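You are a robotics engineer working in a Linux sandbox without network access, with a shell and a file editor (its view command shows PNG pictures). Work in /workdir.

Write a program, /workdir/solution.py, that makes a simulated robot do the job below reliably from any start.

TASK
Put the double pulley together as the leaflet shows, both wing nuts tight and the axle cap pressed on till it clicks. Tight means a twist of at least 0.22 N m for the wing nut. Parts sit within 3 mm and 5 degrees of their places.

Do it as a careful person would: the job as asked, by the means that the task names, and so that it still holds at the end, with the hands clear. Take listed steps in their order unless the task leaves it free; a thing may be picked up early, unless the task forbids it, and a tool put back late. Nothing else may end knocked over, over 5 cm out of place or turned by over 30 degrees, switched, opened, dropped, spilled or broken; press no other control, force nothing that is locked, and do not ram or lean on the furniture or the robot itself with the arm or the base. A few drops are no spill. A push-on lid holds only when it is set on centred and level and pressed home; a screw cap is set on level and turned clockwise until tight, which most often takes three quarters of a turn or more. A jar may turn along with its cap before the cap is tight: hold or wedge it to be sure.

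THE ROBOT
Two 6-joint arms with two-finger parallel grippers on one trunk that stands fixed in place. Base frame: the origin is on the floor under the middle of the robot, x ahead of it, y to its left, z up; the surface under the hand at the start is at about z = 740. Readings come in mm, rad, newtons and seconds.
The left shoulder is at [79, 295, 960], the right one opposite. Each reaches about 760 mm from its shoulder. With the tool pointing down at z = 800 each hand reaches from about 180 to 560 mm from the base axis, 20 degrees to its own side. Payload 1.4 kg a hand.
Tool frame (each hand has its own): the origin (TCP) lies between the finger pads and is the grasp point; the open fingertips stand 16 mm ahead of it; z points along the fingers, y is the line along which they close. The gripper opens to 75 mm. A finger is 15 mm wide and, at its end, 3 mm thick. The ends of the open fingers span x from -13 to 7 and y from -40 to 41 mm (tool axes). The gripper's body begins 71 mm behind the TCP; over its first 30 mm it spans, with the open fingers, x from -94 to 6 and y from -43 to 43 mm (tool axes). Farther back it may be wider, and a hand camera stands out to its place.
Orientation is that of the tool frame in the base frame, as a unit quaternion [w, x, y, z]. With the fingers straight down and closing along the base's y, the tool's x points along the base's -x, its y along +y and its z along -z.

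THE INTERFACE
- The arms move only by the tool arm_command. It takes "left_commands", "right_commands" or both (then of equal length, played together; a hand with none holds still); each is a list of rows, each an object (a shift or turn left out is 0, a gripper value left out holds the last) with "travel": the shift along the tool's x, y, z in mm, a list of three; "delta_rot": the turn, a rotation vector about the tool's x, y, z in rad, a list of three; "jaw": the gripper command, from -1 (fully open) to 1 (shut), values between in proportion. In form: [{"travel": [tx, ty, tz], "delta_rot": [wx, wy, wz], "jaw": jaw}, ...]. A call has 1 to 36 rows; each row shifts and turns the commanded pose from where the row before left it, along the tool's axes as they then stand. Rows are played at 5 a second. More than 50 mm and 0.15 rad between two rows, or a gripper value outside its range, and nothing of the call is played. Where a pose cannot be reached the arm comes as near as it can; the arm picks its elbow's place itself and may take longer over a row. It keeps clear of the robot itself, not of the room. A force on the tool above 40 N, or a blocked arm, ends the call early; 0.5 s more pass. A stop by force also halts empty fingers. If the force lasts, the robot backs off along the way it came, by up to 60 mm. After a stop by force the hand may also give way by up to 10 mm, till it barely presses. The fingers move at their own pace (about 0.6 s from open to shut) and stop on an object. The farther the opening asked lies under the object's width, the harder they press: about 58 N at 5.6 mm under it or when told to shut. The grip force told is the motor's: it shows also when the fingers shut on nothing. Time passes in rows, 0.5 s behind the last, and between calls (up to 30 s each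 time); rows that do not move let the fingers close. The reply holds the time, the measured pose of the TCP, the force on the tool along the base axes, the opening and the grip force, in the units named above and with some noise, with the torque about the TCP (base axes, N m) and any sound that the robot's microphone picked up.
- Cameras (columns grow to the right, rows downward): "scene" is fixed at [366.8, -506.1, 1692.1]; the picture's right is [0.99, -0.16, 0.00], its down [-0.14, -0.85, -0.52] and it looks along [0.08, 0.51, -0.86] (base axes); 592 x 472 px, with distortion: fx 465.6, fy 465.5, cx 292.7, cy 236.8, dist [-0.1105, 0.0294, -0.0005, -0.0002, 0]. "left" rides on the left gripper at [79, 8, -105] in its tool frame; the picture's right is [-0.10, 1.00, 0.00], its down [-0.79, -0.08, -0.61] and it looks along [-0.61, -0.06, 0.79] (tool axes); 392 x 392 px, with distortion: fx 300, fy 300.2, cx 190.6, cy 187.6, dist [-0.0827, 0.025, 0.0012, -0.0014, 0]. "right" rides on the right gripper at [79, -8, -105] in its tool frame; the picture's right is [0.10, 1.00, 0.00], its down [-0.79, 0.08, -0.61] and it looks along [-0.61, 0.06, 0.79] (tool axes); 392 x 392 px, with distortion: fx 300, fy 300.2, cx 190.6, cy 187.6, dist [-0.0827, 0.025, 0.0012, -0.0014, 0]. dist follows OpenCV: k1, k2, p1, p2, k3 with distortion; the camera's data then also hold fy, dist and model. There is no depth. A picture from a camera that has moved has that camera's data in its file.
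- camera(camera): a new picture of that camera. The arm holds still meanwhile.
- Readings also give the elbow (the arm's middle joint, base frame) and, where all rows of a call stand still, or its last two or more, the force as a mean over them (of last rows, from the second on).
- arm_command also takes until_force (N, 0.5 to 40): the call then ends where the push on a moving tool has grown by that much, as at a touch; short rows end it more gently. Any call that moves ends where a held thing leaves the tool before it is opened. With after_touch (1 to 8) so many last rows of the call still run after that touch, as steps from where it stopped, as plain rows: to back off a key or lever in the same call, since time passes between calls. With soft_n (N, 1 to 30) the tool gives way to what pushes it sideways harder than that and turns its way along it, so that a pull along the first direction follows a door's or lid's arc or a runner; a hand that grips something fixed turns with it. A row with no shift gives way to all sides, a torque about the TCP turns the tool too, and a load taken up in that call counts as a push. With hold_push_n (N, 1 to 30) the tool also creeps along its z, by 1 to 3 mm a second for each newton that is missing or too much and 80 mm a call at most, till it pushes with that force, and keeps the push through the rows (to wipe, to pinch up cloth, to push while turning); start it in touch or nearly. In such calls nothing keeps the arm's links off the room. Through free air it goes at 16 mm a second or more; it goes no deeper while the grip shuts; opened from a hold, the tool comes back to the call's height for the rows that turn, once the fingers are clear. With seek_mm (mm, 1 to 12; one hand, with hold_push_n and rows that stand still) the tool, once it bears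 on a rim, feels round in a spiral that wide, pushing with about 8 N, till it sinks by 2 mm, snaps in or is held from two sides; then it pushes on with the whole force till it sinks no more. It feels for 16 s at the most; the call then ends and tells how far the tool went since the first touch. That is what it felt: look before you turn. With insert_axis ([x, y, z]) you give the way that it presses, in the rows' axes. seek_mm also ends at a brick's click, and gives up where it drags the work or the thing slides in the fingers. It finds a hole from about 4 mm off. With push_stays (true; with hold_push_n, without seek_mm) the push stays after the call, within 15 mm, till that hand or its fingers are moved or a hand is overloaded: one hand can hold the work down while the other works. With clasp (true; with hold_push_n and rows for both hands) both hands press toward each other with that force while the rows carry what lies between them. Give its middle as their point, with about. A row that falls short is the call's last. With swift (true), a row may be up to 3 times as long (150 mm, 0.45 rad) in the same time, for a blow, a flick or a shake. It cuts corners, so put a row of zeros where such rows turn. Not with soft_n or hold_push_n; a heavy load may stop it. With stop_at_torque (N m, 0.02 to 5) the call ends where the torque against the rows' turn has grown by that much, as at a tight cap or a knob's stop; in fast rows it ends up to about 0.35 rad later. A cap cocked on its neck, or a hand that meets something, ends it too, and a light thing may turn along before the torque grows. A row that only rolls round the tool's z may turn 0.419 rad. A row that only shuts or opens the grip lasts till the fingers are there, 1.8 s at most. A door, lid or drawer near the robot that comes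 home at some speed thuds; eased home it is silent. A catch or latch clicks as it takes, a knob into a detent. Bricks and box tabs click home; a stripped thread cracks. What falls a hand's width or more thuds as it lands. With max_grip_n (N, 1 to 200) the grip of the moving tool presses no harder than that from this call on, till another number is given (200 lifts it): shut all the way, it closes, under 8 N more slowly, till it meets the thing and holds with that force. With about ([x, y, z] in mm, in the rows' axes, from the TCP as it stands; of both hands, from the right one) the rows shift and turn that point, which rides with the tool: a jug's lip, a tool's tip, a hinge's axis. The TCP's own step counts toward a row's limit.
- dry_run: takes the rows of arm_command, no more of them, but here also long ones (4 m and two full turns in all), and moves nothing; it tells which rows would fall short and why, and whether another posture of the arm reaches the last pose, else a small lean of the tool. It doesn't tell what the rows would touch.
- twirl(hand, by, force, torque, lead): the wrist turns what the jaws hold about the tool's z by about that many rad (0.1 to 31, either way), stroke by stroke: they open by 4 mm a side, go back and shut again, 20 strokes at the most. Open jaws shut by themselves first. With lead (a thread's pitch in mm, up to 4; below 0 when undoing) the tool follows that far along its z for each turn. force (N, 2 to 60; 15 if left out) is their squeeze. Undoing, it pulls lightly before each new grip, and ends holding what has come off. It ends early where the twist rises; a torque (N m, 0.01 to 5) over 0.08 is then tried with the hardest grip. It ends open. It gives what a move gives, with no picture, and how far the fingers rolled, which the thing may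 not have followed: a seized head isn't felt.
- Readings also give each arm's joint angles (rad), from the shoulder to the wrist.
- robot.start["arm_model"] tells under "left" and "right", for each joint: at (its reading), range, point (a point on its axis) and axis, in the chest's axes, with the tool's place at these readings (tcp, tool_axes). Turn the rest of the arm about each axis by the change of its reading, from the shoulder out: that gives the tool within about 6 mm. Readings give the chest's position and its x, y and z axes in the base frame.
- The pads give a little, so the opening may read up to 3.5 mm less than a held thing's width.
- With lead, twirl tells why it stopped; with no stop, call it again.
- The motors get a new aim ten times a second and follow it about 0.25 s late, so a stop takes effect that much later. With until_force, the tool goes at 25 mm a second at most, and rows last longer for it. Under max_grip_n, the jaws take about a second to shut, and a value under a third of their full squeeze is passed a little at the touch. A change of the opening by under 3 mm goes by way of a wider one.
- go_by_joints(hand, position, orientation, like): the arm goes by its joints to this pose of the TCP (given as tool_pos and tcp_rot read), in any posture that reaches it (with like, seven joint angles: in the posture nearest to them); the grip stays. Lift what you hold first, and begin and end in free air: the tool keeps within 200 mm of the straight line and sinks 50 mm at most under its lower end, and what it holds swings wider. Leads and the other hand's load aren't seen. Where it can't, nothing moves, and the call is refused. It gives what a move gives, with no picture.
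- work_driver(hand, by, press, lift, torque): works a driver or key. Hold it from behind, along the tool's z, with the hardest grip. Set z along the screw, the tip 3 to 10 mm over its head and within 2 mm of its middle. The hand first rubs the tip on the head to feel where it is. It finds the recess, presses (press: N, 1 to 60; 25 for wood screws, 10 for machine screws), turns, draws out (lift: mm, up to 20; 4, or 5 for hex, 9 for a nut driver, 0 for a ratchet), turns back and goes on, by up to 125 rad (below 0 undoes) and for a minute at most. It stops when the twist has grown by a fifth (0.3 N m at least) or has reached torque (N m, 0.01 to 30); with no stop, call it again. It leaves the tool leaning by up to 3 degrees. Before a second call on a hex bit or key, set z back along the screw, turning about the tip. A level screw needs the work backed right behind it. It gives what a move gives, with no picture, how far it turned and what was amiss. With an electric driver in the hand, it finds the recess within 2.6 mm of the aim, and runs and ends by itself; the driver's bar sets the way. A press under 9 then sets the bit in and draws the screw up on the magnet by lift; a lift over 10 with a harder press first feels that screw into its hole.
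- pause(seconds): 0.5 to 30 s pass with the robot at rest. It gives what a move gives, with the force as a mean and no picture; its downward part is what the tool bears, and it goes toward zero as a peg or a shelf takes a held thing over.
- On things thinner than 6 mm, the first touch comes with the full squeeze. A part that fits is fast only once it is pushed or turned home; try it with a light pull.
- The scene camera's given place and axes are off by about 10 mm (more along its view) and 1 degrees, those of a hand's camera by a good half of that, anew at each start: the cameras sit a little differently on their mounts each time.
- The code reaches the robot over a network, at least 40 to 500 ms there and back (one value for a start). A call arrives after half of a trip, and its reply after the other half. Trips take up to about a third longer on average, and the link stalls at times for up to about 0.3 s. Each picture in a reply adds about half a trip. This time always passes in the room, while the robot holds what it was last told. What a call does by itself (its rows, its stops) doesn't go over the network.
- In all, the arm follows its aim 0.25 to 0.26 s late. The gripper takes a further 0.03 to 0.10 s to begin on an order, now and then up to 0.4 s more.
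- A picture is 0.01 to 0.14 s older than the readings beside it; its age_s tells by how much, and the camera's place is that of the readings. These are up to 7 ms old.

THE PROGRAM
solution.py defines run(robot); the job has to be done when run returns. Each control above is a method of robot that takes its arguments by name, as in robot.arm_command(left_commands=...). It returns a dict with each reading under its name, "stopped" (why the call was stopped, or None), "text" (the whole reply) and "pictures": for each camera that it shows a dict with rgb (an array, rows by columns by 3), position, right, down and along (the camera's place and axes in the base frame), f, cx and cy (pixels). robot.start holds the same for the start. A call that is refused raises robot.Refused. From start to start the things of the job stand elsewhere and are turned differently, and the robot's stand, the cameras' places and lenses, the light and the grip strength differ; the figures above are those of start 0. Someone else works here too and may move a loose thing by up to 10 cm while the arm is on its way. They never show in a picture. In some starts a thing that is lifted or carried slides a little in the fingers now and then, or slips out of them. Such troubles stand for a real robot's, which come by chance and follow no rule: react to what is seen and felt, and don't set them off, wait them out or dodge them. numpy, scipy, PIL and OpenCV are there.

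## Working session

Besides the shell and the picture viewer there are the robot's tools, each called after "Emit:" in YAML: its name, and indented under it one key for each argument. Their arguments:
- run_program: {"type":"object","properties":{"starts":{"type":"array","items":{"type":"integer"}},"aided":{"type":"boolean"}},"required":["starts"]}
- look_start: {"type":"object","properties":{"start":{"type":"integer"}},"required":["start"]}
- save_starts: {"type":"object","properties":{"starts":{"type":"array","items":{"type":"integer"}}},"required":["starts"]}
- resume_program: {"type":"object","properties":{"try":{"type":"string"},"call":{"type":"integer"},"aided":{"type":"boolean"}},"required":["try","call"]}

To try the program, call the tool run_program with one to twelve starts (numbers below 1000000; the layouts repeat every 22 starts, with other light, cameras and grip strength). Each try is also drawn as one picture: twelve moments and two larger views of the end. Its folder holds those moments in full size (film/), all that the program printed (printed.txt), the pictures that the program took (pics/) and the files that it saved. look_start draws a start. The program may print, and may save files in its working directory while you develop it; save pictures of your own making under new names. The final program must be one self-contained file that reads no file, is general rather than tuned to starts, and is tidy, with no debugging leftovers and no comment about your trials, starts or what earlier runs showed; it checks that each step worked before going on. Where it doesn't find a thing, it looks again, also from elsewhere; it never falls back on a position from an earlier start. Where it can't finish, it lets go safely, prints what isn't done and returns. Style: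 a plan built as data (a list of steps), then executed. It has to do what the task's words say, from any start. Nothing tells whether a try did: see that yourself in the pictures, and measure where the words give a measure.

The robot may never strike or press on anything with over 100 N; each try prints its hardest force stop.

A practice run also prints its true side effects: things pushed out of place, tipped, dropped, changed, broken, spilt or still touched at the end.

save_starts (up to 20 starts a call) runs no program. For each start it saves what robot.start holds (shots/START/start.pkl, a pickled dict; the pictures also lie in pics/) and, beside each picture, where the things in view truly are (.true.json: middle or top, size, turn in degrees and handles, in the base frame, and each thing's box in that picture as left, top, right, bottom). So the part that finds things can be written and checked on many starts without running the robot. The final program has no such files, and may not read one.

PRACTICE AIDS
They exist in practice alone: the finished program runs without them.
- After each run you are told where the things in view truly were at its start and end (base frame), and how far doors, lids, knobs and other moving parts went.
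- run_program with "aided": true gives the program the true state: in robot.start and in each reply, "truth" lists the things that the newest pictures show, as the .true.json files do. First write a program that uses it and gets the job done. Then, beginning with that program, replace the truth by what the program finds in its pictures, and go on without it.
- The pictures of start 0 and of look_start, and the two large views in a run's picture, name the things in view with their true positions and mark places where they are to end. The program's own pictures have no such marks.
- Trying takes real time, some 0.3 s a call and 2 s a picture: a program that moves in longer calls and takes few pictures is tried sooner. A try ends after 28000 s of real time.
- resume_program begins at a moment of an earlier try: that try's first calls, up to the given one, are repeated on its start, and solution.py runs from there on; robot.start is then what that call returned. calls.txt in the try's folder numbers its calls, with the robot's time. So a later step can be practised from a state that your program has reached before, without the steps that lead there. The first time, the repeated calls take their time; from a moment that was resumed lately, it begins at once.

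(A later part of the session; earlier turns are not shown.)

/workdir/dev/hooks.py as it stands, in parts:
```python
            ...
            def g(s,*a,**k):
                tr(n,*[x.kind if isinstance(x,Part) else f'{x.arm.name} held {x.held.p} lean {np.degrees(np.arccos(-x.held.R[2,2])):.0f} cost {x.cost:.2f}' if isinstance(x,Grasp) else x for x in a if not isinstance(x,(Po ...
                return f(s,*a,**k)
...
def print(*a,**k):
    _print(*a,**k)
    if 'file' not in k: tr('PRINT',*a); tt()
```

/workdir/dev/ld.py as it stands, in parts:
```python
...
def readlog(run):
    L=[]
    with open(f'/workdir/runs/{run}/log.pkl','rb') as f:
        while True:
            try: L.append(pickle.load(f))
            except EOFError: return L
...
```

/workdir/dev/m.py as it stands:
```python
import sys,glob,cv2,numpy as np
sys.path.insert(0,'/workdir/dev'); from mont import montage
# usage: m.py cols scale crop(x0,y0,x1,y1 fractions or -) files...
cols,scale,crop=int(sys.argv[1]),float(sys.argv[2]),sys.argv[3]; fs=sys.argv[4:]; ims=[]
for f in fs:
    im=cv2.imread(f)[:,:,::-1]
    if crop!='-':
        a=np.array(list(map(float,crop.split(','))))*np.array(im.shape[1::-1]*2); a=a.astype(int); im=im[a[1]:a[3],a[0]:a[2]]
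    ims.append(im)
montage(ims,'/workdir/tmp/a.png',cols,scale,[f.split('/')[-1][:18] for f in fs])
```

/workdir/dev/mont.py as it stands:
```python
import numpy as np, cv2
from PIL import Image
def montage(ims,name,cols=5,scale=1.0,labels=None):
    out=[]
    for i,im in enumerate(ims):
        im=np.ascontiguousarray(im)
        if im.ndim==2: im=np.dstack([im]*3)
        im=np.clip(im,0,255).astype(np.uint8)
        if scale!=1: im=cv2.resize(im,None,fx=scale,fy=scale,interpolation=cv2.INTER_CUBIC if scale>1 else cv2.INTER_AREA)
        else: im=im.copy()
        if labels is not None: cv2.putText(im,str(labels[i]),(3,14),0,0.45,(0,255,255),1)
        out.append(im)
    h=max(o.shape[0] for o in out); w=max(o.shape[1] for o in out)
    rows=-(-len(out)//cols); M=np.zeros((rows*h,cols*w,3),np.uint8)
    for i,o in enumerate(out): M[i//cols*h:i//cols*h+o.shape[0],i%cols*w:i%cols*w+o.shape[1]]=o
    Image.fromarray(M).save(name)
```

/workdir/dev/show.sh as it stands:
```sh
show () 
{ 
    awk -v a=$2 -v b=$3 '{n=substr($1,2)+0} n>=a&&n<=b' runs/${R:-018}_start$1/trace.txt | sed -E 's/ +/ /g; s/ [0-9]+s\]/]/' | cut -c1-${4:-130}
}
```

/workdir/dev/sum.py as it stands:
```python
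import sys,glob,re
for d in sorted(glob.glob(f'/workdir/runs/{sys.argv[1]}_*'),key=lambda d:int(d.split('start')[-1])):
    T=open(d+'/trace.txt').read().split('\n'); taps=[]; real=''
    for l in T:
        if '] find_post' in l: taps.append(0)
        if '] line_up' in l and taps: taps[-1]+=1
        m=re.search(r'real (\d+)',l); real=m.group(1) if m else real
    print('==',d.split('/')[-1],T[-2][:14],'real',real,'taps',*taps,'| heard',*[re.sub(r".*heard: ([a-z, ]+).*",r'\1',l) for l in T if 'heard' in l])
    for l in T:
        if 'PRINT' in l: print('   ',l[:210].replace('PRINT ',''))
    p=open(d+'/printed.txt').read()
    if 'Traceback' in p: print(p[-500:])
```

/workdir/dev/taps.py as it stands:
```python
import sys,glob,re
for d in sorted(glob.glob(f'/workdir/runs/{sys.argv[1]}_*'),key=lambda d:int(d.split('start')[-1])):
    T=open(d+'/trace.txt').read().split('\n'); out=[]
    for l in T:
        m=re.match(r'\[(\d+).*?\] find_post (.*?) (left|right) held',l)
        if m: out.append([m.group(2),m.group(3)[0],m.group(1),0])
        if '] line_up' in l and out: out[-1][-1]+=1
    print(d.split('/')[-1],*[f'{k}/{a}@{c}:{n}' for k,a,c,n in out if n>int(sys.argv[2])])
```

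Emit:
run_program:
  starts: [0,2,7,9,15,16,18,19,20,21,26,34]
  aided: true

```text
start 0: the program ran to its end; ended at 1542 s after 1010 calls; force stops 0; side effects: none; picture: runs/019_start0/film.png
truly, at the start (base frame, mm): pulley frame middle [412.0, 30.0, 766.0], turned -177.0 degrees; pulley wheel middle [523.0, -76.0, 750.0], turned 42.0 degrees; cheek plate middle [552.0, 434.0, 760.0], turned -102.0 degrees; eye plate middle [450.0, 457.0, 760.0], turned -102.0 degrees; brass spacer middle [403.0, -255.0, 751.0], turned 84.0 degrees; brass spacer middle [536.0, 76.0, 747.0], turned -2.0 degrees; pulley wheel middle [436.0, -58.0, 750.0], turned -102.0 degrees; brass spacer middle [727.0, -213.0, 747.0], turned 64.0 degrees; brass spacer middle [429.0, -331.0, 747.0], turned -45.0 degrees; wing nut middle [522.0, 9.0, 750.0], turned -27.0 degrees; wing nut middle [420.0, -130.0, 754.0], turned -161.0 degrees; axle cap middle [585.0, 237.0, 747.0], turned -179.0 degrees; plate tray middle [503.0, 441.0, 749.0], turned -102.0 degrees; wheel tray middle [518.0, -147.0, 747.0], turned -90.0 degrees
truly, at the end (base frame, mm): pulley frame middle [288.0, 0.0, 766.0], turned 89.0 degrees; pulley wheel middle [502.0, -64.0, 750.0], turned 48.0 degrees; cheek plate middle [552.0, 434.0, 760.0], turned -102.0 degrees; eye plate middle [288.0, -8.0, 760.0], turned 89.0 degrees; brass spacer middle [734.0, -215.0, 747.0], turned 65.0 degrees; brass spacer middle [287.0, -50.0, 769.0], turned -45.0 degrees; wing nut middle [522.0, 9.0, 750.0], turned -28.0 degrees; wing nut middle [406.0, -131.0, 754.0], turned -155.0 degrees; axle cap middle [585.0, 237.0, 747.0], turned -179.0 degrees; plate tray middle [503.0, 441.0, 749.0], turned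 -102.0 degrees
Trying to put a lower spacer on the first post: the spacer is not where it was.
Trying to put a lower spacer on the second post: the spacer is not where it was.
Trying to put a lower spacer on the second post: the fingers did not close on the spacer.
Trying to put an upper spacer on the second post: the fingers did not close on the spacer.
Trying to put an upper spacer on the second post: the spacer is out of reach.
Trying to put an upper spacer on the second post: the spacer is out of reach.
Trying to put an upper spacer on the second post: the spacer is out of reach.
Trying to put an upper spacer on the second post: the spacer is out of reach.
Not done: put an upper spacer on the second post; put the upper wheel on the axle; lay the cheek plate on; start a wing nut on the first post; start a wing nut on the second post; tighten the first wing nut; tighten the second wing nut; set the cap on the axle; press the cap till it clicks.

start 2: the program ran to its end; ended at 1045 s after 630 calls; force stops 0; side effects: none; picture: runs/019_start2/film.png
truly, at the start (base frame, mm): pulley frame middle [390.0, 189.0, 766.0], turned -81.0 degrees; pulley wheel middle [436.0, -231.0, 750.0], turned -12.0 degrees; cheek plate middle [539.0, 439.0, 760.0], turned -92.0 degrees; eye plate middle [434.0, 444.0, 760.0], turned -92.0 degrees; brass spacer middle [621.0, -337.0, 747.0], turned -112.0 degrees; brass spacer middle [333.0, -159.0, 747.0], turned 28.0 degrees; pulley wheel middle [475.0, -356.0, 746.0], turned 119.0 degrees; brass spacer middle [629.0, 41.0, 747.0], turned -95.0 degrees; brass spacer middle [522.0, 61.0, 747.0], turned -158.0 degrees; wing nut middle [671.0, -72.0, 750.0], turned -108.0 degrees; wing nut middle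 [608.0, 105.0, 750.0], turned -118.0 degrees; axle cap middle [559.0, -188.0, 751.0], turned 16.0 degrees; plate tray middle [489.0, 436.0, 749.0], turned -92.0 degrees
truly, at the end (base frame, mm): pulley frame middle [286.0, -1.0, 766.0], turned -98.0 degrees; pulley wheel middle [286.0, -1.0, 750.0], turned -10.0 degrees; cheek plate middle [286.0, -1.0, 778.0], turned -98.0 degrees; eye plate middle [285.0, -9.0, 760.0], turned 82.0 degrees; brass spacer middle [293.0, 48.0, 769.0], turned -123.0 degrees; pulley wheel middle [286.0, -1.0, 768.0], turned 120.0 degrees; wing nut middle [293.0, 48.0, 790.0], turned 139.0 degrees; wing nut middle [279.0, -51.0, 790.0], turned 45.0 degrees; axle cap middle [286.0, -1.0, 788.0], turned 90.0 degrees; plate tray middle [489.0, 436.0, 749.0], turned -92.0 degrees
The pulley is put together, its wing nuts are tight and its cap has clicked.

start 7: the program ran to its end; ended at 1698 s after 1069 calls; force stops 0; side effects: none; picture: runs/019_start7/film.png
truly, at the start (base frame, mm): pulley frame middle [417.0, 60.0, 766.0], turned 143.0 degrees; pulley wheel middle [642.0, 130.0, 746.0], turned 177.0 degrees; cheek plate middle [591.0, 380.0, 760.0], turned -91.0 degrees; eye plate middle [486.0, 383.0, 760.0], turned -91.0 degrees; brass spacer middle [430.0, -91.0, 747.0], turned -18.0 degrees; brass spacer middle [556.0, -300.0, 751.0], turned -63.0 degrees; pulley wheel middle [638.0, -247.0, 750.0], turned 180.0 degrees; brass spacer middle [590.0, -365.0, 747.0], turned 84.0 degrees; brass spacer middle [523.0, -184.0, 751.0], turned 112.0 degrees; wing nut middle [448.0, -361.0, 750.0], turned -38.0 degrees; wing nut middle [653.0, -389.0, 750.0], turned 112.0 degrees; axle cap middle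 [297.0, -114.0, 747.0], turned 160.0 degrees; plate tray middle [541.0, 376.0, 749.0], turned -91.0 degrees
truly, at the end (base frame, mm): pulley frame middle [287.0, -11.0, 766.0], turned 85.0 degrees; cheek plate middle [287.0, -11.0, 778.0], turned -95.0 degrees; eye plate middle [288.0, -3.0, 760.0], turned -94.0 degrees; wing nut middle [291.0, 39.0, 790.0], turned -29.0 degrees; wing nut middle [283.0, -60.0, 790.0], turned 121.0 degrees; axle cap middle [287.0, -11.0, 789.0], turned 117.0 degrees; plate tray middle [541.0, 376.0, 749.0], turned -91.0 degrees
Trying to put the upper wheel on the axle: no wheel is to be seen.
Trying to put the upper wheel on the axle: no wheel is to be seen.
Trying to put the upper wheel on the axle: no wheel is to be seen.
The pulley is put together, its wing nuts are tight and its cap has clicked.

start 9: the program ran to its end; ended at 1351 s after 674 calls; force stops 0; side effects: none; picture: runs/019_start9/film.png
truly, at the start (base frame, mm): pulley frame middle [611.0, 23.0, 766.0], turned -172.0 degrees; pulley wheel middle [476.0, -112.0, 746.0], turned -108.0 degrees; cheek plate middle [542.0, 289.0, 760.0], turned -96.0 degrees; eye plate middle [438.0, 301.0, 760.0], turned -96.0 degrees; brass spacer middle [574.0, -61.0, 747.0], turned -165.0 degrees; brass spacer middle [638.0, -89.0, 747.0], turned 83.0 degrees; pulley wheel middle [285.0, -292.0, 746.0], turned -5.0 degrees; brass spacer middle [488.0, -426.0, 747.0], turned 7.0 degrees; brass spacer middle [469.0, 21.0, 747.0], turned -141.0 degrees; wing nut middle [258.0, -227.0, 750.0], turned 5.0 degrees; wing nut middle [623.0, -230.0, 754.0], turned -121.0 degrees; axle cap middle [399.0, -277.0, 752.0], turned -22.0 degrees;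 wheel tray middle [518.0, -297.0, 747.0], turned -90.0 degrees; plate tray middle [492.0, 290.0, 749.0], turned -96.0 degrees
truly, at the end (base frame, mm): pulley frame middle [292.0, -1.0, 766.0], turned 84.0 degrees; cheek plate middle [292.0, -2.0, 778.0], turned -96.0 degrees; eye plate middle [291.0, -9.0, 760.0], turned 84.0 degrees; wing nut middle [298.0, 48.0, 790.0], turned -32.0 degrees; wing nut middle [287.0, -51.0, 790.0], turned 135.0 degrees; plate tray middle [492.0, 290.0, 749.0], turned -96.0 degrees; wheel tray middle [518.0, -297.0, 747.0], turned -90.0 degrees; blue tray middle [413.0, 783.0, 755.0], turned -90.0 degrees
The pulley is put together, its wing nuts are tight and its cap has clicked.

start 15: the program ran to its end; ended at 1700 s after 1028 calls; force stops 0; side effects: none; picture: runs/019_start15/film.png
truly, at the start (base frame, mm): pulley frame middle [594.0, -17.0, 766.0], turned -55.0 degrees; pulley wheel middle [426.0, -147.0, 746.0], turned -171.0 degrees; eye plate middle [434.0, 270.0, 760.0], turned -101.0 degrees; brass spacer middle [539.0, -345.0, 751.0], turned -101.0 degrees; brass spacer middle [561.0, -404.0, 751.0], turned -130.0 degrees; pulley wheel middle [467.0, -356.0, 750.0], turned 63.0 degrees; brass spacer middle [570.0, -464.0, 747.0], turned -59.0 degrees; brass spacer middle [247.0, -261.0, 747.0], turned -130.0 degrees; wing nut middle [586.0, -125.0, 750.0], turned -101.0 degrees; wing nut middle [662.0, -401.0, 750.0], turned -55.0 degrees; axle cap middle [415.0, -12.0, 747.0], turned 180.0 degrees; wheel tray middle [518.0, -297.0, 747.0], turned -90.0 degrees; plate tray middle [487.0, 254.0, 749.0], turned -101.0 degrees
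truly, at the end (base frame, mm): pulley frame middle [291.0, -12.0, 766.0], turned -108.0 degrees; cheek plate middle [290.0, -11.0, 778.0], turned -108.0 degrees; eye plate middle [293.0, -5.0, 760.0], turned -107.0 degrees; wing nut middle [306.0, 36.0, 790.0], turned 145.0 degrees; wing nut middle [275.0, -59.0, 790.0], turned -64.0 degrees; axle cap middle [291.0, -11.0, 789.0], turned 122.0 degrees; wheel tray middle [516.0, -297.0, 747.0], turned -90.0 degrees; blue tray middle [413.0, 783.0, 755.0], turned -90.0 degrees; plate tray middle [487.0, 254.0, 749.0], turned -101.0 degrees
Trying to put an upper spacer on the first post: the spacer does not go down its post.
Trying to tighten the second wing nut: the fingers did not close on the wing nut.
Trying to tighten the second wing nut: the fingers did not close on the wing nut.
Trying to tighten the second wing nut: it slipped out of the right hand.
The pulley is put together, its wing nuts are tight and its cap has clicked.

start 16: the program ran to its end; ended at 1075 s after 599 calls; force stops 0; side effects: none; picture: runs/019_start16/film.png
truly, at the start (base frame, mm): pulley frame middle [356.0, 24.0, 766.0], turned -130.0 degrees; pulley wheel middle [651.0, 105.0, 746.0], turned -160.0 degrees; cheek plate middle [558.0, 336.0, 760.0], turned -73.0 degrees; eye plate middle [457.0, 307.0, 760.0], turned -73.0 degrees; brass spacer middle [573.0, 77.0, 747.0], turned -84.0 degrees; brass spacer middle [460.0, -52.0, 747.0], turned -34.0 degrees; pulley wheel middle [425.0, -294.0, 750.0], turned 26.0 degrees; brass spacer middle [501.0, -203.0, 751.0], turned -53.0 degrees; brass spacer middle [523.0, -403.0, 747.0], turned -10.0 degrees; wing nut middle [467.0, 109.0, 750.0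], turned -114.0 degrees; wing nut middle [576.0, 1.0, 750.0], turned 29.0 degrees; axle cap middle [526.0, -338.0, 751.0], turned 30.0 degrees; plate tray middle [512.0, 318.0, 749.0], turned -73.0 degrees; wheel tray middle [518.0, -247.0, 747.0], turned -90.0 degrees
truly, at the end (base frame, mm): pulley frame middle [293.0, 3.0, 766.0], turned -90.0 degrees; pulley wheel middle [292.0, 3.0, 768.0], turned -139.0 degrees; cheek plate middle [293.0, 3.0, 778.0], turned -90.0 degrees; eye plate middle [293.0, 10.0, 760.0], turned -90.0 degrees; pulley wheel middle [292.0, 3.0, 750.0], turned 96.0 degrees; brass spacer middle [293.0, -47.0, 769.0], turned 0.0 degrees; wing nut middle [293.0, 53.0, 790.0], turned -124.0 degrees; wing nut middle [293.0, -47.0, 790.0], turned -42.0 degrees; axle cap middle [293.0, 3.0, 788.0], turned -32.0 degrees; plate tray middle [512.0, 318.0, 749.0], turned -73.0 degrees; wheel tray middle [518.0, -246.0, 747.0], turned -90.0 degrees; blue tray middle [413.0, 833.0, 755.0], turned -90.0 degrees
The pulley is put together, its wing nuts are tight and its cap has clicked.

start 18: the program ran to its end; ended at 1841 s after 1163 calls; force stops 0; side effects: none; picture: runs/019_start18/film.png
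truly, at the start (base frame, mm): pulley frame middle [317.0, 7.0, 766.0], turned 54.0 degrees; pulley wheel middle [433.0, -222.0, 750.0], turned -166.0 degrees; cheek plate middle [559.0, 391.0, 760.0], turned -84.0 degrees; eye plate middle [455.0, 382.0, 760.0], turned -84.0 degrees; brass spacer middle [335.0, -268.0, 747.0], turned -29.0 degrees; brass spacer middle [611.0, -219.0, 751.0], turned -73.0 degrees; pulley wheel middle [676.0, -230.0, 746.0], turned -51.0 degrees; brass spacer middle [657.0, -22.0, 747.0], turned 42.0 degrees; brass spacer middle [685.0, -81.0, 747.0], turned -77.0 degrees; wing nut middle [389.0, 131.0, 750.0], turned 44.0 degrees; wing nut middle [411.0, -371.0, 750.0], turned -111.0 degrees; axle cap middle [571.0, -60.0, 747.0], turned 9.0 degrees; plate tray middle [510.0, 382.0, 749.0], turned -84.0 degrees; wheel tray middle [518.0, -197.0, 747.0], turned -90.0 degrees
truly, at the end (base frame, mm): pulley frame middle [279.0, -4.0, 766.0], turned 71.0 degrees; pulley wheel middle [280.0, -4.0, 750.0], turned -123.0 degrees; cheek plate middle [279.0, -4.0, 778.0], turned 71.0 degrees; eye plate middle [282.0, 3.0, 760.0], turned -109.0 degrees; pulley wheel middle [279.0, -4.0, 768.0], turned -78.0 degrees; brass spacer middle [263.0, -51.0, 769.0], turned 44.0 degrees; wing nut middle [296.0, 43.0, 791.0], turned 100.0 degrees; wing nut middle [263.0, -52.0, 797.0], turned 143.0 degrees; axle cap middle [571.0, -60.0, 747.0], turned 9.0 degrees; plate tray middle [510.0, 382.0, 749.0], turned -84.0 degrees; wheel tray middle [517.0, -197.0, 747.0], turned -90.0 degrees
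Trying to put an upper spacer on the first post: the spacer does not go down its post.
Trying to tighten the second wing nut: the right arm refused a move: row 2 steps farther than a row can; nothing moved.
Trying to tighten the second wing nut: the right arm refused a move: row 2 steps farther than a row can; nothing moved.
Trying to tighten the second wing nut: the right arm refused a move: row 2 steps farther than a row can; nothing moved.
Trying to tighten the second wing nut: the right arm refused a move: row 2 steps farther than a row can; nothing moved.
Trying to tighten the second wing nut: the right arm refused a move: row 2 steps farther than a row can; nothing moved.
Not done: tighten the second wing nut; set the cap on the axle; press the cap till it clicks.

start 19: the program ran to its end; ended at 1360 s after 684 calls; force stops 0; side effects: none; picture: runs/019_start19/film.png
truly, at the start (base frame, mm): pulley frame middle [417.0, -25.0, 766.0], turned -143.0 degrees; pulley wheel middle [716.0, -312.0, 746.0], turned 27.0 degrees; cheek plate middle [567.0, 210.0, 760.0], turned -101.0 degrees; eye plate middle [464.0, 232.0, 760.0], turned -101.0 degrees; brass spacer middle [650.0, -54.0, 747.0], turned -66.0 degrees; brass spacer middle [435.0, -125.0, 747.0], turned -158.0 degrees; pulley wheel middle [479.0, -206.0, 750.0], turned -114.0 degrees; brass spacer middle [379.0, -315.0, 747.0], turned 162.0 degrees; brass spacer middle [603.0, 12.0, 747.0], turned 11.0 degrees; wing nut middle [657.0, -10.0, 750.0], turned -149.0 degrees; wing nut middle [415.0, -382.0, 754.0], turned -172.0 degrees; axle cap middle [647.0, -441.0, 747.0], turned 129.0 degrees; plate tray middle [517.0, 216.0, 749.0], turned -101.0 degrees; wheel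 tray middle [518.0, -297.0, 747.0], turned -90.0 degrees
truly, at the end (base frame, mm): pulley frame middle [288.0, -2.0, 766.0], turned -95.0 degrees; pulley wheel middle [288.0, -2.0, 768.0], turned 22.0 degrees; cheek plate middle [288.0, -2.0, 778.0], turned 85.0 degrees; eye plate middle [289.0, 5.0, 760.0], turned -95.0 degrees; wing nut middle [293.0, 48.0, 790.0], turned 153.0 degrees; wing nut middle [284.0, -52.0, 790.0], turned 134.0 degrees; axle cap middle [288.0, -2.0, 788.0], turned 176.0 degrees; wheel tray middle [519.0, -296.0, 747.0], turned -90.0 degrees; plate tray middle [517.0, 216.0, 749.0], turned -101.0 degrees
The pulley is put together, its wing nuts are tight and its cap has clicked.

start 20: the program ran to its end; ended at 1019 s after 600 calls; force stops 0; side effects: none; picture: runs/019_start20/film.png
truly, at the start (base frame, mm): pulley frame middle [524.0, -67.0, 766.0], turned -171.0 degrees; pulley wheel middle [458.0, -340.0, 750.0], turned 169.0 degrees; cheek plate middle [532.0, 179.0, 760.0], turned -99.0 degrees; eye plate middle [429.0, 196.0, 760.0], turned -99.0 degrees; brass spacer middle [303.0, -373.0, 747.0], turned -178.0 degrees; brass spacer middle [623.0, -202.0, 747.0], turned 35.0 degrees; pulley wheel middle [471.0, -170.0, 746.0], turned -43.0 degrees; brass spacer middle [519.0, -264.0, 751.0], turned 161.0 degrees; brass spacer middle [418.0, -410.0, 751.0], turned -113.0 degrees; wing nut middle [571.0, 11.0, 750.0], turned 159.0 degrees; wing nut middle [283.0, -288.0, 750.0], turned 20.0 degrees; axle cap middle [400.0, -120.0, 747.0], turned 164.0 degrees; plate tray middle [482.0, 183.0, 749.0], turned -99.0 degrees; wheel tray middle [522.0, -360.0, 747.0], turned -89.0 degrees
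truly, at the end (base frame, mm): pulley frame middle [293.0, 0.0, 766.0], turned -92.0 degrees; pulley wheel middle [458.0, -345.0, 750.0], turned 169.0 degrees; cheek plate middle [533.0, 179.0, 760.0], turned -99.0 degrees; eye plate middle [322.0, 20.0, 774.0], turned -48.0 degrees; brass spacer middle [291.0, -50.0, 751.0], turned -8.0 degrees; brass spacer middle [623.0, -202.0, 747.0], turned 35.0 degrees; pulley wheel middle [293.0, 0.0, 750.0], turned 34.0 degrees; brass spacer middle [295.0, 50.0, 751.0], turned 160.0 degrees; brass spacer middle [418.0, -416.0, 751.0], turned -113.0 degrees; wing nut middle [571.0, 11.0, 750.0], turned 159.0 degrees; wing nut middle [283.0, -288.0, 750.0], turned 20.0 degrees; axle cap middle [400.0, -120.0, 747.0], turned 164.0 degrees; wheel tray middle [522.0, -365.0, 747.0], turned -89.0 degrees; plate tray middle [483.0, 183.0, 749.0], turned -99.0 degrees
Trying to lay the eye plate on: it slipped out of the left hand.
Trying to lay the eye plate on: it slipped out of the left hand.
Trying to lay the eye plate on: it slipped out of the right hand.
Trying to lay the eye plate on: no eye plate is to be seen.
Trying to lay the eye plate on: the frame is not where it was.
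Not done: lay the eye plate on; put an upper spacer on the first post; put an upper spacer on the second post; put the upper wheel on the axle; lay the cheek plate on; start a wing nut on the first post; start a wing nut on the second post; tighten the first wing nut; tighten the second wing nut; set the cap on the axle; press the cap till it clicks.

start 21: the program ran to its end; ended at 1099 s after 635 calls; force stops 0; side effects: none; picture: runs/019_start21/film.png
truly, at the start (base frame, mm): pulley frame middle [580.0, 42.0, 766.0], turned 177.0 degrees; pulley wheel middle [605.0, -100.0, 746.0], turned 89.0 degrees; cheek plate middle [559.0, 282.0, 760.0], turned -90.0 degrees; eye plate middle [454.0, 283.0, 760.0], turned -90.0 degrees; brass spacer middle [518.0, -189.0, 751.0], turned 176.0 degrees; brass spacer middle [461.0, -27.0, 747.0], turned 26.0 degrees; pulley wheel middle [452.0, -479.0, 746.0], turned 55.0 degrees; brass spacer middle [455.0, -90.0, 747.0], turned 76.0 degrees; brass spacer middle [406.0, -261.0, 751.0], turned 13.0 degrees; wing nut middle [336.0, -320.0, 750.0], turned -117.0 degrees; wing nut middle [352.0, -172.0, 750.0], turned 175.0 degrees; axle cap middle [372.0, 15.0, 747.0], turned -82.0 degrees; plate tray middle [509.0, 278.0, 749.0], turned -90.0 degrees; wheel tray middle [518.0, -297.0, 747.0], turned -90.0 degrees; blue tray middle [413.0, 783.0, 755.0], turned -90.0 degrees
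truly, at the end (base frame, mm): pulley frame middle [291.0, -1.0, 766.0], turned 88.0 degrees; pulley wheel middle [290.0, -1.0, 750.0], turned 139.0 degrees; cheek plate middle [290.0, -1.0, 778.0], turned -92.0 degrees; eye plate middle [291.0, 6.0, 760.0], turned -92.0 degrees; brass spacer middle [289.0, -52.0, 769.0], turned -99.0 degrees; pulley wheel middle [290.0, -1.0, 768.0], turned 73.0 degrees; brass spacer middle [288.0, -51.0, 751.0], turned -155.0 degrees; wing nut middle [289.0, -51.0, 790.0], turned 127.0 degrees; wing nut middle [292.0, 49.0, 790.0], turned 163.0 degrees; axle cap middle [291.0, -1.0, 788.0], turned -41.0 degrees; wheel tray middle [520.0, -297.0, 747.0], turned -90.0 degrees; plate tray middle [509.0, 278.0, 749.0], turned -90.0 degrees; blue tray middle [413.0, 783.0, 755.0], turned -90.0 degrees
The pulley is put together, its wing nuts are tight and its cap has clicked.

start 26: the program ran to its end; ended at 1520 s after 986 calls; force stops 0; side effects: none; picture: runs/019_start26/film.png
truly, at the start (base frame, mm): pulley frame middle [425.0, 100.0, 766.0], turned 36.0 degrees; pulley wheel middle [409.0, -417.0, 746.0], turned -164.0 degrees; cheek plate middle [573.0, 341.0, 760.0], turned -77.0 degrees; eye plate middle [471.0, 319.0, 760.0], turned -77.0 degrees; brass spacer middle [299.0, -282.0, 747.0], turned 57.0 degrees; brass spacer middle [561.0, -13.0, 747.0], turned -53.0 degrees; pulley wheel middle [592.0, -265.0, 750.0], turned 165.0 degrees; brass spacer middle [485.0, -7.0, 747.0], turned 20.0 degrees; brass spacer middle [555.0, -156.0, 751.0], turned -10.0 degrees; wing nut middle [519.0, -95.0, 750.0], turned 58.0 degrees; wing nut middle [629.0, -9.0, 750.0], turned -64.0 degrees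; axle cap middle [400.0, -155.0, 751.0], turned -104.0 degrees; plate tray middle [525.0, 326.0, 749.0], turned -77.0 degrees; wheel tray middle [518.0, -247.0, 747.0], turned -90.0 degrees
truly, at the end (base frame, mm): plate tray middle [525.0, 326.0, 749.0], turned -77.0 degrees; wheel tray middle [523.0, -246.0, 747.0], turned -90.0 degrees; blue tray middle [413.0, 833.0, 755.0], turned -90.0 degrees
Trying to tighten the first wing nut: the fingers did not close on the wing nut.
Trying to set the cap on the axle: no cap is to be seen.
Trying to set the cap on the axle: it slipped out of the right hand.
The pulley is put together, its wing nuts are tight and its cap has clicked.

start 34: the program ran to its end; ended at 2176 s after 1482 calls; force stops 0; side effects: none; picture: runs/019_start34/film.png
truly, at the start (base frame, mm): pulley frame middle [410.0, 89.0, 766.0], turned 55.0 degrees; pulley wheel middle [574.0, 152.0, 746.0], turned 90.0 degrees; cheek plate middle [607.0, 364.0, 760.0], turned -114.0 degrees; eye plate middle [512.0, 408.0, 760.0], turned -114.0 degrees; brass spacer middle [732.0, -155.0, 747.0], turned -143.0 degrees; brass spacer middle [444.0, -350.0, 747.0], turned -27.0 degrees; pulley wheel middle [656.0, -43.0, 746.0], turned 81.0 degrees; brass spacer middle [652.0, 66.0, 747.0], turned -160.0 degrees; brass spacer middle [580.0, 98.0, 747.0], turned -78.0 degrees; wing nut middle [515.0, -303.0, 754.0], turned -180.0 degrees; wing nut middle [544.0, -168.0, 754.0], turned 174.0 degrees; axle cap middle [543.0, -357.0, 747.0], turned 68.0 degrees; wheel tray middle [568.0, -197.0, 747.0], turned -90.0 degrees; plate tray middle [560.0, 380.0, 749.0], turned -114.0 degrees
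truly, at the end (base frame, mm): pulley frame middle [288.0, 4.0, 766.0], turned 81.0 degrees; pulley wheel middle [288.0, 5.0, 750.0], turned 92.0 degrees; cheek plate middle [288.0, 5.0, 778.0], turned 81.0 degrees; eye plate middle [287.0, -3.0, 760.0], turned 81.0 degrees; brass spacer middle [281.0, -45.0, 769.0], turned -167.0 degrees; pulley wheel middle [289.0, 4.0, 768.0], turned 132.0 degrees; wing nut middle [280.0, -45.0, 790.0], turned 116.0 degrees; wing nut middle [296.0, 54.0, 790.0], turned 152.0 degrees; axle cap middle [288.0, 4.0, 788.0], turned 118.0 degrees; plate tray middle [560.0, 380.0, 749.0], turned -114.0 degrees
Trying to stand the frame between the arms: it slipped out of the left hand.
Trying to lay the eye plate on: the eye plate does not go onto its post.
Trying to lay the eye plate on: the eye plate does not go onto its post.
Trying to lay the eye plate on: the eye plate does not go onto its post.
The pulley is put together, its wing nuts are tight and its cap has clicked.
```

```bash
cd /workdir; python dev/sum.py 019 | grep -v "Not done\|put together" | cut -c1-140; python dev/taps.py 019 2
```

```text
== 019_start0 [1010 1542s] T real 2135 taps 1 1 1 3 1 | heard
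    [112 193s] Trying to put a lower spacer on the first post: the spacer is not where it was.
    [276 455s] Trying to put a lower spacer on the second post: the spacer is not where it was.
    [377 611s] Trying to put a lower spacer on the second post: the fingers did not close on the spacer.
    [638 1008s] Trying to put an upper spacer on the second post: the fingers did not close on the spacer.
    [731 1134s] Trying to put an upper spacer on the second post: the spacer is out of reach.
    [823 1266s] Trying to put an upper spacer on the second post: the spacer is out of reach.
    [915 1396s] Trying to put an upper spacer on the second post: the spacer is out of reach.
    [1007 1526s] Trying to put an upper spacer on the second post: the spacer is out of reach.
== 019_start2 [630 1045s] TR real 2384 taps 1 4 1 1 1 1 1 3 1 2 1 | heard snap
== 019_start7 [1069 1698s] T real 3375 taps 1 1 1 1 2 1 1 14 3 4 1 | heard snap
    [338 534s] Trying to put the upper wheel on the axle: no wheel is to be seen.
    [431 659s] Trying to put the upper wheel on the axle: no wheel is to be seen.
    [523 792s] Trying to put the upper wheel on the axle: no wheel is to be seen.
== 019_start9 [674 1351s] TR real 3005 taps 1 1 1 8 1 1 1 1 1 2 1 | heard snap
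== 019_start15 [1028 1700s] T real 3526 taps 2 1 1 1 1 1 1 2 1 3 1 | heard snap
    [265 419s] Trying to put an upper spacer on the first post: the spacer does not go down its post.
    [639 1097s] Trying to tighten the second wing nut: the fingers did not close on the wing nut.
    [747 1268s] Trying to tighten the second wing nut: the fingers did not close on the wing nut.
    [855 1438s] Trying to tighten the second wing nut: it slipped out of the right hand.
== 019_start16 [599 1074s] TR real 2579 taps 1 1 1 2 1 2 1 1 1 1 1 | heard snap
== 019_start18 [1158 1841s] T real 3327 taps 4 1 2 1 1 1 1 6 1 1 | heard
    [340 505s] Trying to put an upper spacer on the first post: the spacer does not go down its post.
    [722 1146s] Trying to tighten the second wing nut: the right arm refused a move: row 2 steps farther than a row can; nothing moved.
    [829 1313s] Trying to tighten the second wing nut: the right arm refused a move: row 2 steps farther than a row can; nothing moved.
    [936 1480s] Trying to tighten the second wing nut: the right arm refused a move: row 2 steps farther than a row can; nothing moved.
    [1043 1645s] Trying to tighten the second wing nut: the right arm refused a move: row 2 steps farther than a row can; nothing moved.
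    [1150 1819s] Trying to tighten the second wing nut: the right arm refused a move: row 2 steps farther than a row can; nothing moved.
== 019_start19 [684 1360s] TR real 2838 taps 2 1 1 2 5 1 1 3 1 1 1 | heard snap
== 019_start20 [600 1019s] TR real 1510 taps 1 1 1 0 0 1 | heard
    [196 341s] Trying to lay the eye plate on: it slipped out of the left hand.
    [297 506s] Trying to lay the eye plate on: it slipped out of the left hand.
    [405 680s] Trying to lay the eye plate on: it slipped out of the right hand.
    [501 838s] Trying to lay the eye plate on: no eye plate is to be seen.
    [596 1002s] Trying to lay the eye plate on: the frame is not where it was.
== 019_start21 [635 1099s] TR real 2687 taps 1 1 2 1 2 4 5 2 1 1 1 | heard snap
== 019_start26 [986 1520s] TR real 3259 taps 2 1 3 1 1 1 1 3 5 1 2 | heard snap
    [559 850s] Trying to tighten the first wing nut: the fingers did not close on the wing nut.
    [744 1189s] Trying to set the cap on the axle: no cap is to be seen.
    [846 1330s] Trying to set the cap on the axle: it slipped out of the right hand.
== 019_start34 [1482 2176s] T real 4129 taps 1 2 2 14 14 14 1 1 1 1 2 1 1 2 | heard snap
    [100 165s] Trying to stand the frame between the arms: it slipped out of the left hand.
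    [491 676s] Trying to lay the eye plate on: the eye plate does not go onto its post.
    [728 978s] Trying to lay the eye plate on: the eye plate does not go onto its post.
    [965 1279s] Trying to lay the eye plate on: the eye plate does not go onto its post.
019_start0 eye plate/l@571:3
019_start2 spacer/l@143:4 cheek plate/l@358:3
019_start7 cheek plate/l@665:14 wing nut/r@805:3 wing nut/r@871:4
019_start9 eye plate/l@228:8
019_start15 wing nut/r@528:3
019_start16
019_start18 spacer/r@118:4 cheek plate/l@535:6
019_start19 spacer/r@260:5 cheek plate/l@406:3
019_start20
019_start21 spacer/r@290:4 wheel/r@348:5
019_start26 wheel/r@198:3 cheek plate/l@367:3 wing nut/r@409:5
019_start34 eye plate/l@366:14 eye plate/l@600:14 eye plate/l@838:14
```

```bash
cd /workdir; export R=019; . dev/show.sh; show 20 178 197 170 | grep -v "TRUTH\|SURVEY"; echo; show 20 288 298 170 | grep -v "TRUTH\|SURVEY"; echo; show 20 389 406 170 | grep -v "TRUTH\|SURVEY"; grep -h "left the" runs/019_start20/trace.txt | head -1 | cut -c120-; grep "left the" runs/019_start20/calls.txt | cut -c1-300
```

```text
[178] fit wheel [292.47 -0.89 788.47] 77.9 d [-0.11 0.09 0. ] 0.0 s=0.54 
[178] fit frame [291.87 -0.7 738.5 ] -91.9 d [-0.38 -0.17 -1.5 ] 0.4 s=0.55 
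[179] r find_post 6 [292.61 -0.61 796.42] h-264.6 lag [-2.51 0.58 2.21] F [-0.5 0.1 -0.8] Mz 0.0 w 50.9 
[179] slide_down wheel
[180] r steer 4 [291.98 -0.69 787.01] h-264.5 lag [-2.51 0.64 1.8 ] F [-0.2 -0.2 0.5] Mz 0.0 w 50.9 
[181] r steer 4 [292.26 -0.85 777.56] h-264.5 lag [-2.23 0.54 1.37] F [ 0.2 -0.1 -0.7] Mz 0.06 w 50.9 
[182] r steer 4 [292.03 -0.53 768.85] h-264.6 lag [-2.18 0.77 1.65] F [-0.1 0.4 -0.1] Mz -0.01 w 50.9 
[183] r steer 4 [291.5 -0.5 760.93] h-264.5 lag [-2.65 1.03 2.08] F [-0.4 0.7 1.4] Mz 0.06 w 50.9 
[184] r let_go 2 [291.61 -0.49 760.93] h-264.5 lag [-2.55 1.03 2.08] F [ 0.6 -0.1 0.8] Mz 0.0 w 63.9 
[185] r let_go 4 [291.48 -1.69 787.21] h-264.5 lag [-2.75 -0.37 -3.72] F [ 0.2 -0.6 -0.3] Mz -0.01 w 63.9 
[186] fit frame [291.21 -0.06 740. ] -91.5 d [-0.66 0.64 0. ] 0.5 s=0.58 
[186] sits s=0.75
[186] CHECKPOINT put the lower wheel on the axle True real 716
[186] STEP lay the eye plate on
[186] pick_up eye plate left held [ 0. 0. 10.] lean 0 cost 0.52
[187] r rise 5 [290.18 -1.87 845.46] h-264.3 lag [-1.3 -0.24 -4.51] F [ 0. -0.2 -0.9] Mz 0.0 w 63.9 
[188] r fly 28 [ 248.54 -488.1 921.27] h-44.6 lag [-2.38 2.83 1.2 ] F [0.4 0.3 0.7] Mz 0.04 w 74.9 
[189] l fly 27 [425.31 189.63 803.08] h-98.2 lag [-0.45 0.49 3. ] F [1.1 0.1 0.1] Mz 0.0 w 75.1 
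[190] fit eye plate [426.15 188.99 758. ] -98.7 d [ 0.39 -0.11 0. ] -0.0 s=0.72 
[191] l steer 3 [425.33 189.38 782.97] h-98.7 lag [-1.36 0.83 2. ] F [-0.8 0.5 -0.2] Mz -0.01 w 75.1 
[192] l steer 2 [426.7 189.22 775.86] h-98.7 lag [-0.83 1.04 2.86] F [-0.6 0.3 -1.1] Mz 0.01 w 75.1 
[193] l steer 2 [427.03 188.61 770.76] h-98.8 lag [0.04 0.67 3.56] F [ 0.7 -0.3 0.4] Mz -0.04 w 75.1 
[194] l steer 2 [425.64 189.1 767.71] h-98.7 lag [-0.47 0.8 3.15] F [ 0.3 0.3 -0.3] Mz 0.0 w 75.1 
[195] l pick_up 2 [425.83 189.92 766.79] h-98.7 lag [-0.27 1.6 2.35] F [ 0.3 -0.2 2. ] Mz -0.01 w 58.0 
[195] find_post eye plate left held [-0.93 0. 8.78] lean 0 cost 0.52 52.0
[196] l rise 6 [423.71 190.87 845.31] h-98.6 lag [0. 0. 0.] F [ 0.2 -0.1 -0.2] Mz 0.01 w 0.0 stopped in row 6 (left hand): the held thing left the tool; the commanded pos
[196] PRINT Trying to lay the eye plate on: it slipped out of the left hand.
[196] free_hands
[197] l relax 2 [423.6 190.86 845.41] h-98.6 lag [-0.1 0. 0.1] F [-0.8 0.3 -0.2] Mz 0.01 w 0.0 

[288] r fly 20 [ 247.78 -487.8 921.83] h-44.9 lag [-3.14 3.15 1.77] F [-0.3 0.2 -0.8] Mz 0.02 w 74.9 
[289] l fly 28 [417.34 193.36 803.63] h-97.9 lag [-0.21 2.07 3.03] F [ 0.3 -0.7 -0.2] Mz -0.01 w 75.1 
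[290] fit eye plate [418.9 190.14 758. ] -99.2 d [-0.07 0.21 0. ] 0.0 s=0.67 
[291] l steer 3 [416.91 189.97 784.24] h-98.1 lag [-0.78 0.82 2.66] F [-1.6 -0.1 0.1] Mz 0.0 w 75.1 
[292] l steer 2 [417.74 190.17 775.9 ] h-98.2 lag [-0.4 -0.31 2.98] F [-0.2 -0.7 -0.1] Mz 0.01 w 75.1 
[293] l steer 2 [417.2 191.12 770.13] h-98.2 lag [-0.59 -0.53 2.53] F [ 0. -0.6 0.1] Mz 0.01 w 75.1 
[294] l steer 2 [416.48 191.57 768.5 ] h-98.1 lag [-1.57 -0.34 2.56] F [-1.2 0.4 -0.1] Mz 0.0 w 75.1 
[295] l pick_up 2 [417.05 191.36 768.88] h-98.2 lag [-0.97 -0.54 2.86] F [-0.4 -0.2 0.1] Mz 0.0 w 57.4 
[295] find_post eye plate left held [ 0.24 0. 11.07] lean 12 cost 1.19 52.0
[296] l rise 6 [411.53 193.02 842.75] h-98.3 lag [-5.71 1.7 -6.67] F [ 0.3 0.8 -1.2] Mz 0.0 w 57.4 
[297] l fly 16 [316.69 24.64 851.58] h-92.0 lag [0. 0. 0.] F [ 0.1 -0.1 0.5] Mz 0.03 w 0.0 stopped in row 13 (left hand): the held thing left the tool; the commanded pose
[297] PRINT Trying to lay the eye plate on: it slipped out of the left hand.
[297] free_hands
[298] l relax 2 [316.68 24.73 851.47] h-92.0 lag [ 0. 0.1 -0.1] F [0.5 0. 0.3] Mz -0.03 w 0.0 

[390] r fly 38 [343.41 91.51 801.97] h85.7 lag [-3.07 3.17 2.01] F [ 0.7 1. -0.1] Mz 0.01 w 74.9 
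[391] fit eye plate [349.8 84.55 758. ] -92.9 d [ 1.68 -3.64 0. ] 0.8 s=0.41 
[391] fit eye plate [349.9 84.07 758. ] -92.7 d [0.12 0.29 0. ] -0.3 s=0.47 WIDE
[392] r steer 3 [344.31 82.34 778.98] h87.8 lag [-7.03 1.27 -2.98] F [-0.2 0.8 -0.2] Mz 0.03 w 74.9 
[393] r steer 2 [348.95 84.75 775.81] h87.5 lag [-6.3 1.89 -2.18] F [-0.3 -0.8 -0.3] Mz 0.0 w 74.9 
[394] r steer 2 [349.74 86.21 773.43] h87.4 lag [-4.77 3.98 1.2 ] F [-0.8 -0.2 -1.1] Mz 0.01 w 74.9 
[395] r steer 2 [348.07 85.43 768.58] h87.4 lag [-4.94 5.27 1.79] F [ 2.3 2. -0.2] Mz -0.04 w 74.9 
[396] r pick_up 2 [349.06 84.14 768.38] h87.2 lag [-3.94 3.97 1.59] F [ 0.1 -0.1 0.4] Mz 0.02 w 57.6 
[396] find_post eye plate right held [ 0. 0. 10.54] lean 10 cost 1.15 52.0
[397] r rise 6 [346.31 84. 839.42] h87.5 lag [ -2.81 -0.19 -10.47] F [ 0.3 0.9 -1.9] Mz -0.01 w 57.6 
[398] r fly 6 [285.82 2.08 826.79] h88.4 lag [-2.64 0.92 -1.53] F [ 0.3 2.3 -1.4] Mz -0.02 w 57.6 
[398] line_up eye plate right held [ 0. 0. 10.54] lean 10 cost 1.15 [0. 0. 0.]
[399] r steer 5 [365.6 1.37 818.81] h89.0 lag [-6.21 3.14 -3.08] F [ 1. 0.5 -1.9] Mz -0.06 w 57.6 
[400] r steer 2 [357.54 -3.99 813.99] h88.4 lag [-6.02 -0.29 -9.39] F [ 0.9 1.3 -2.6] Mz 0.07 w 57.6 
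[401] fit eye plate [359.64 -3.76 801.71] -92.3 d [ 0.5 0.44 -2. ] -0.6 s=0.45 
[401] fit frame [291.65 0.68 741.2 ] -92.2 d [ 1.37 -0.36 1.2 ] -0.8 s=0.58 
[402] r steer 4 [289.54 1.19 824.9 ] h88.6 lag [-5.77 0.61 -6.07] F [-0.1 0.3 -1.1] Mz 0.04 w 57.6 
[403] r steer 3 [289.93 2.63 816.76] h88.4 lag [-5.1 2.94 -0.92] F [-0.1 -0.2 -1.4] Mz 0.02 w 57.6 
[404] r steer 2 [288.93 -2.31 806.4 ] h88.2 lag [-5.44 0.34 -2.58] F [ 0.1 -0.3 -1.2] Mz -0.02 w 57.6 
[405] r steer 2 [288.15 -1.08 807.49] h88.3 lag [0. 0. 0.] F [-0.3 0.3 -0.3] Mz -0.01 w 0.0 stopped in row 2 (right hand): the held thing left the tool; the commanded pos
[405] PRINT Trying to lay the eye plate on: it slipped out of the right hand.
[405] free_hands
[406] r relax 2 [288.15 -1.18 807.39] h88.3 lag [ 0. -0.1 -0.1] F [0.3 0. 1. ] Mz 0.01 w 0.0 
6 (left hand): the held thing left the tool; the commanded pose is now the measured one 
```

```bash
cd /workdir; cat > dev/n5.py <<'E'
exec(open('/workdir/dev/ld.py').read())
for d in sorted(glob.glob('runs/01[89]_*'),key=lambda d:int(d.split('start')[-1])):
    L=readlog(d[5:]); g={'left':[],'right':[]}
    for i,(n,k,r) in enumerate(L):
        for a in g:
            if r.get(a+'_gripper_force',0)>10: g[a].append(r[a+'_gripper_force'])
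        if r.get('stopped') and 'left the' in r['stopped']: print('    ',i,r['stopped'][:200],r.get('heard'))
    print(d[5:],{a:np.percentile(x,[10,50,90]).round() for a,x in g.items() if x})
E
python dev/n5.py; R=runs/019_start20; python dev/m.py 3 0.55 - $R/ov/0190_eyeplate.jpg $R/ov/0290_eyeplate.jpg $R/ov/0391_eyeplate.jpg $R/ov/0401_eyeplate.jpg $R/ov/0401_frame.jpg $R/ov/0596_frame.jpg
```

```text
019_start0 {'left': array([57., 58., 58.]), 'right': array([58., 58., 58.])}
018_start0 {'left': array([58., 58., 58.]), 'right': array([58., 58., 58.])}
018_start1 {'left': array([56., 57., 57.]), 'right': array([56., 57., 57.])}
019_start2 {'left': array([57., 58., 58.]), 'right': array([58., 58., 58.])}
018_start3 {'left': array([52., 52., 52.]), 'right': array([52., 52., 52.])}
018_start5 {'left': array([51., 51., 51.]), 'right': array([51., 51., 51.])}
018_start6 {'left': array([57., 57., 57.]), 'right': array([56., 57., 57.])}
019_start7 {'left': array([56., 56., 56.]), 'right': array([56., 56., 56.])}
018_start8 {'left': array([58., 59., 59.]), 'right': array([59., 59., 59.])}
019_start9 {'left': array([52., 52., 52.]), 'right': array([52., 52., 52.])}
018_start10 {'left': array([50., 50., 50.]), 'right': array([50., 50., 50.])}
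018_start11 {'left': array([59., 60., 60.]), 'right': array([60., 60., 60.])}
     580 stopped in row 5 (right hand): the held thing left the tool; the commanded pose is now the measured one None
018_start12 {'left': array([58., 59., 59.]), 'right': array([58., 59., 59.])}
018_start13 {'left': array([60., 60., 60.]), 'right': array([60., 60., 60.])}
018_start14 {'left': array([57., 58., 58.]), 'right': array([58., 58., 58.])}
     855 stopped in row 7 (right hand): the held thing left the tool; the commanded pose is now the measured one None
019_start15 {'left': array([60., 60., 60.]), 'right': array([60., 60., 60.])}
019_start16 {'left': array([58., 59., 59.]), 'right': array([59., 59., 59.])}
018_start17 {'left': array([56., 57., 57.]), 'right': array([57., 57., 57.])}
019_start18 {'left': array([50., 50., 50.]), 'right': array([50., 50., 50.])}
019_start19 {'left': array([54., 54., 54.]), 'right': array([54., 54., 54.])}
     196 stopped in row 6 (left hand): the held thing left the tool; the commanded pose is now the measured one None
     297 stopped in row 13 (left hand): the held thing left the tool; the commanded pose is now the measured one None
     405 stopped in row 2 (right hand): the held thing left the tool; the commanded pose is now the measured one None
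019_start20 {'left': array([39., 40., 51.]), 'right': array([50., 51., 51.])}
019_start21 {'left': array([58., 58., 58.]), 'right': array([58., 58., 58.])}
     846 stopped in row 1 (right hand): the held thing left the tool; the commanded pose is now the measured one None
019_start26 {'left': array([52., 52., 52.]), 'right': array([48., 52., 52.])}
     100 stopped in row 10 (left hand): the held thing left the tool; the commanded pose is now the measured one None
019_start34 {'left': array([58., 59., 59.]), 'right': array([58., 59., 59.])}
```

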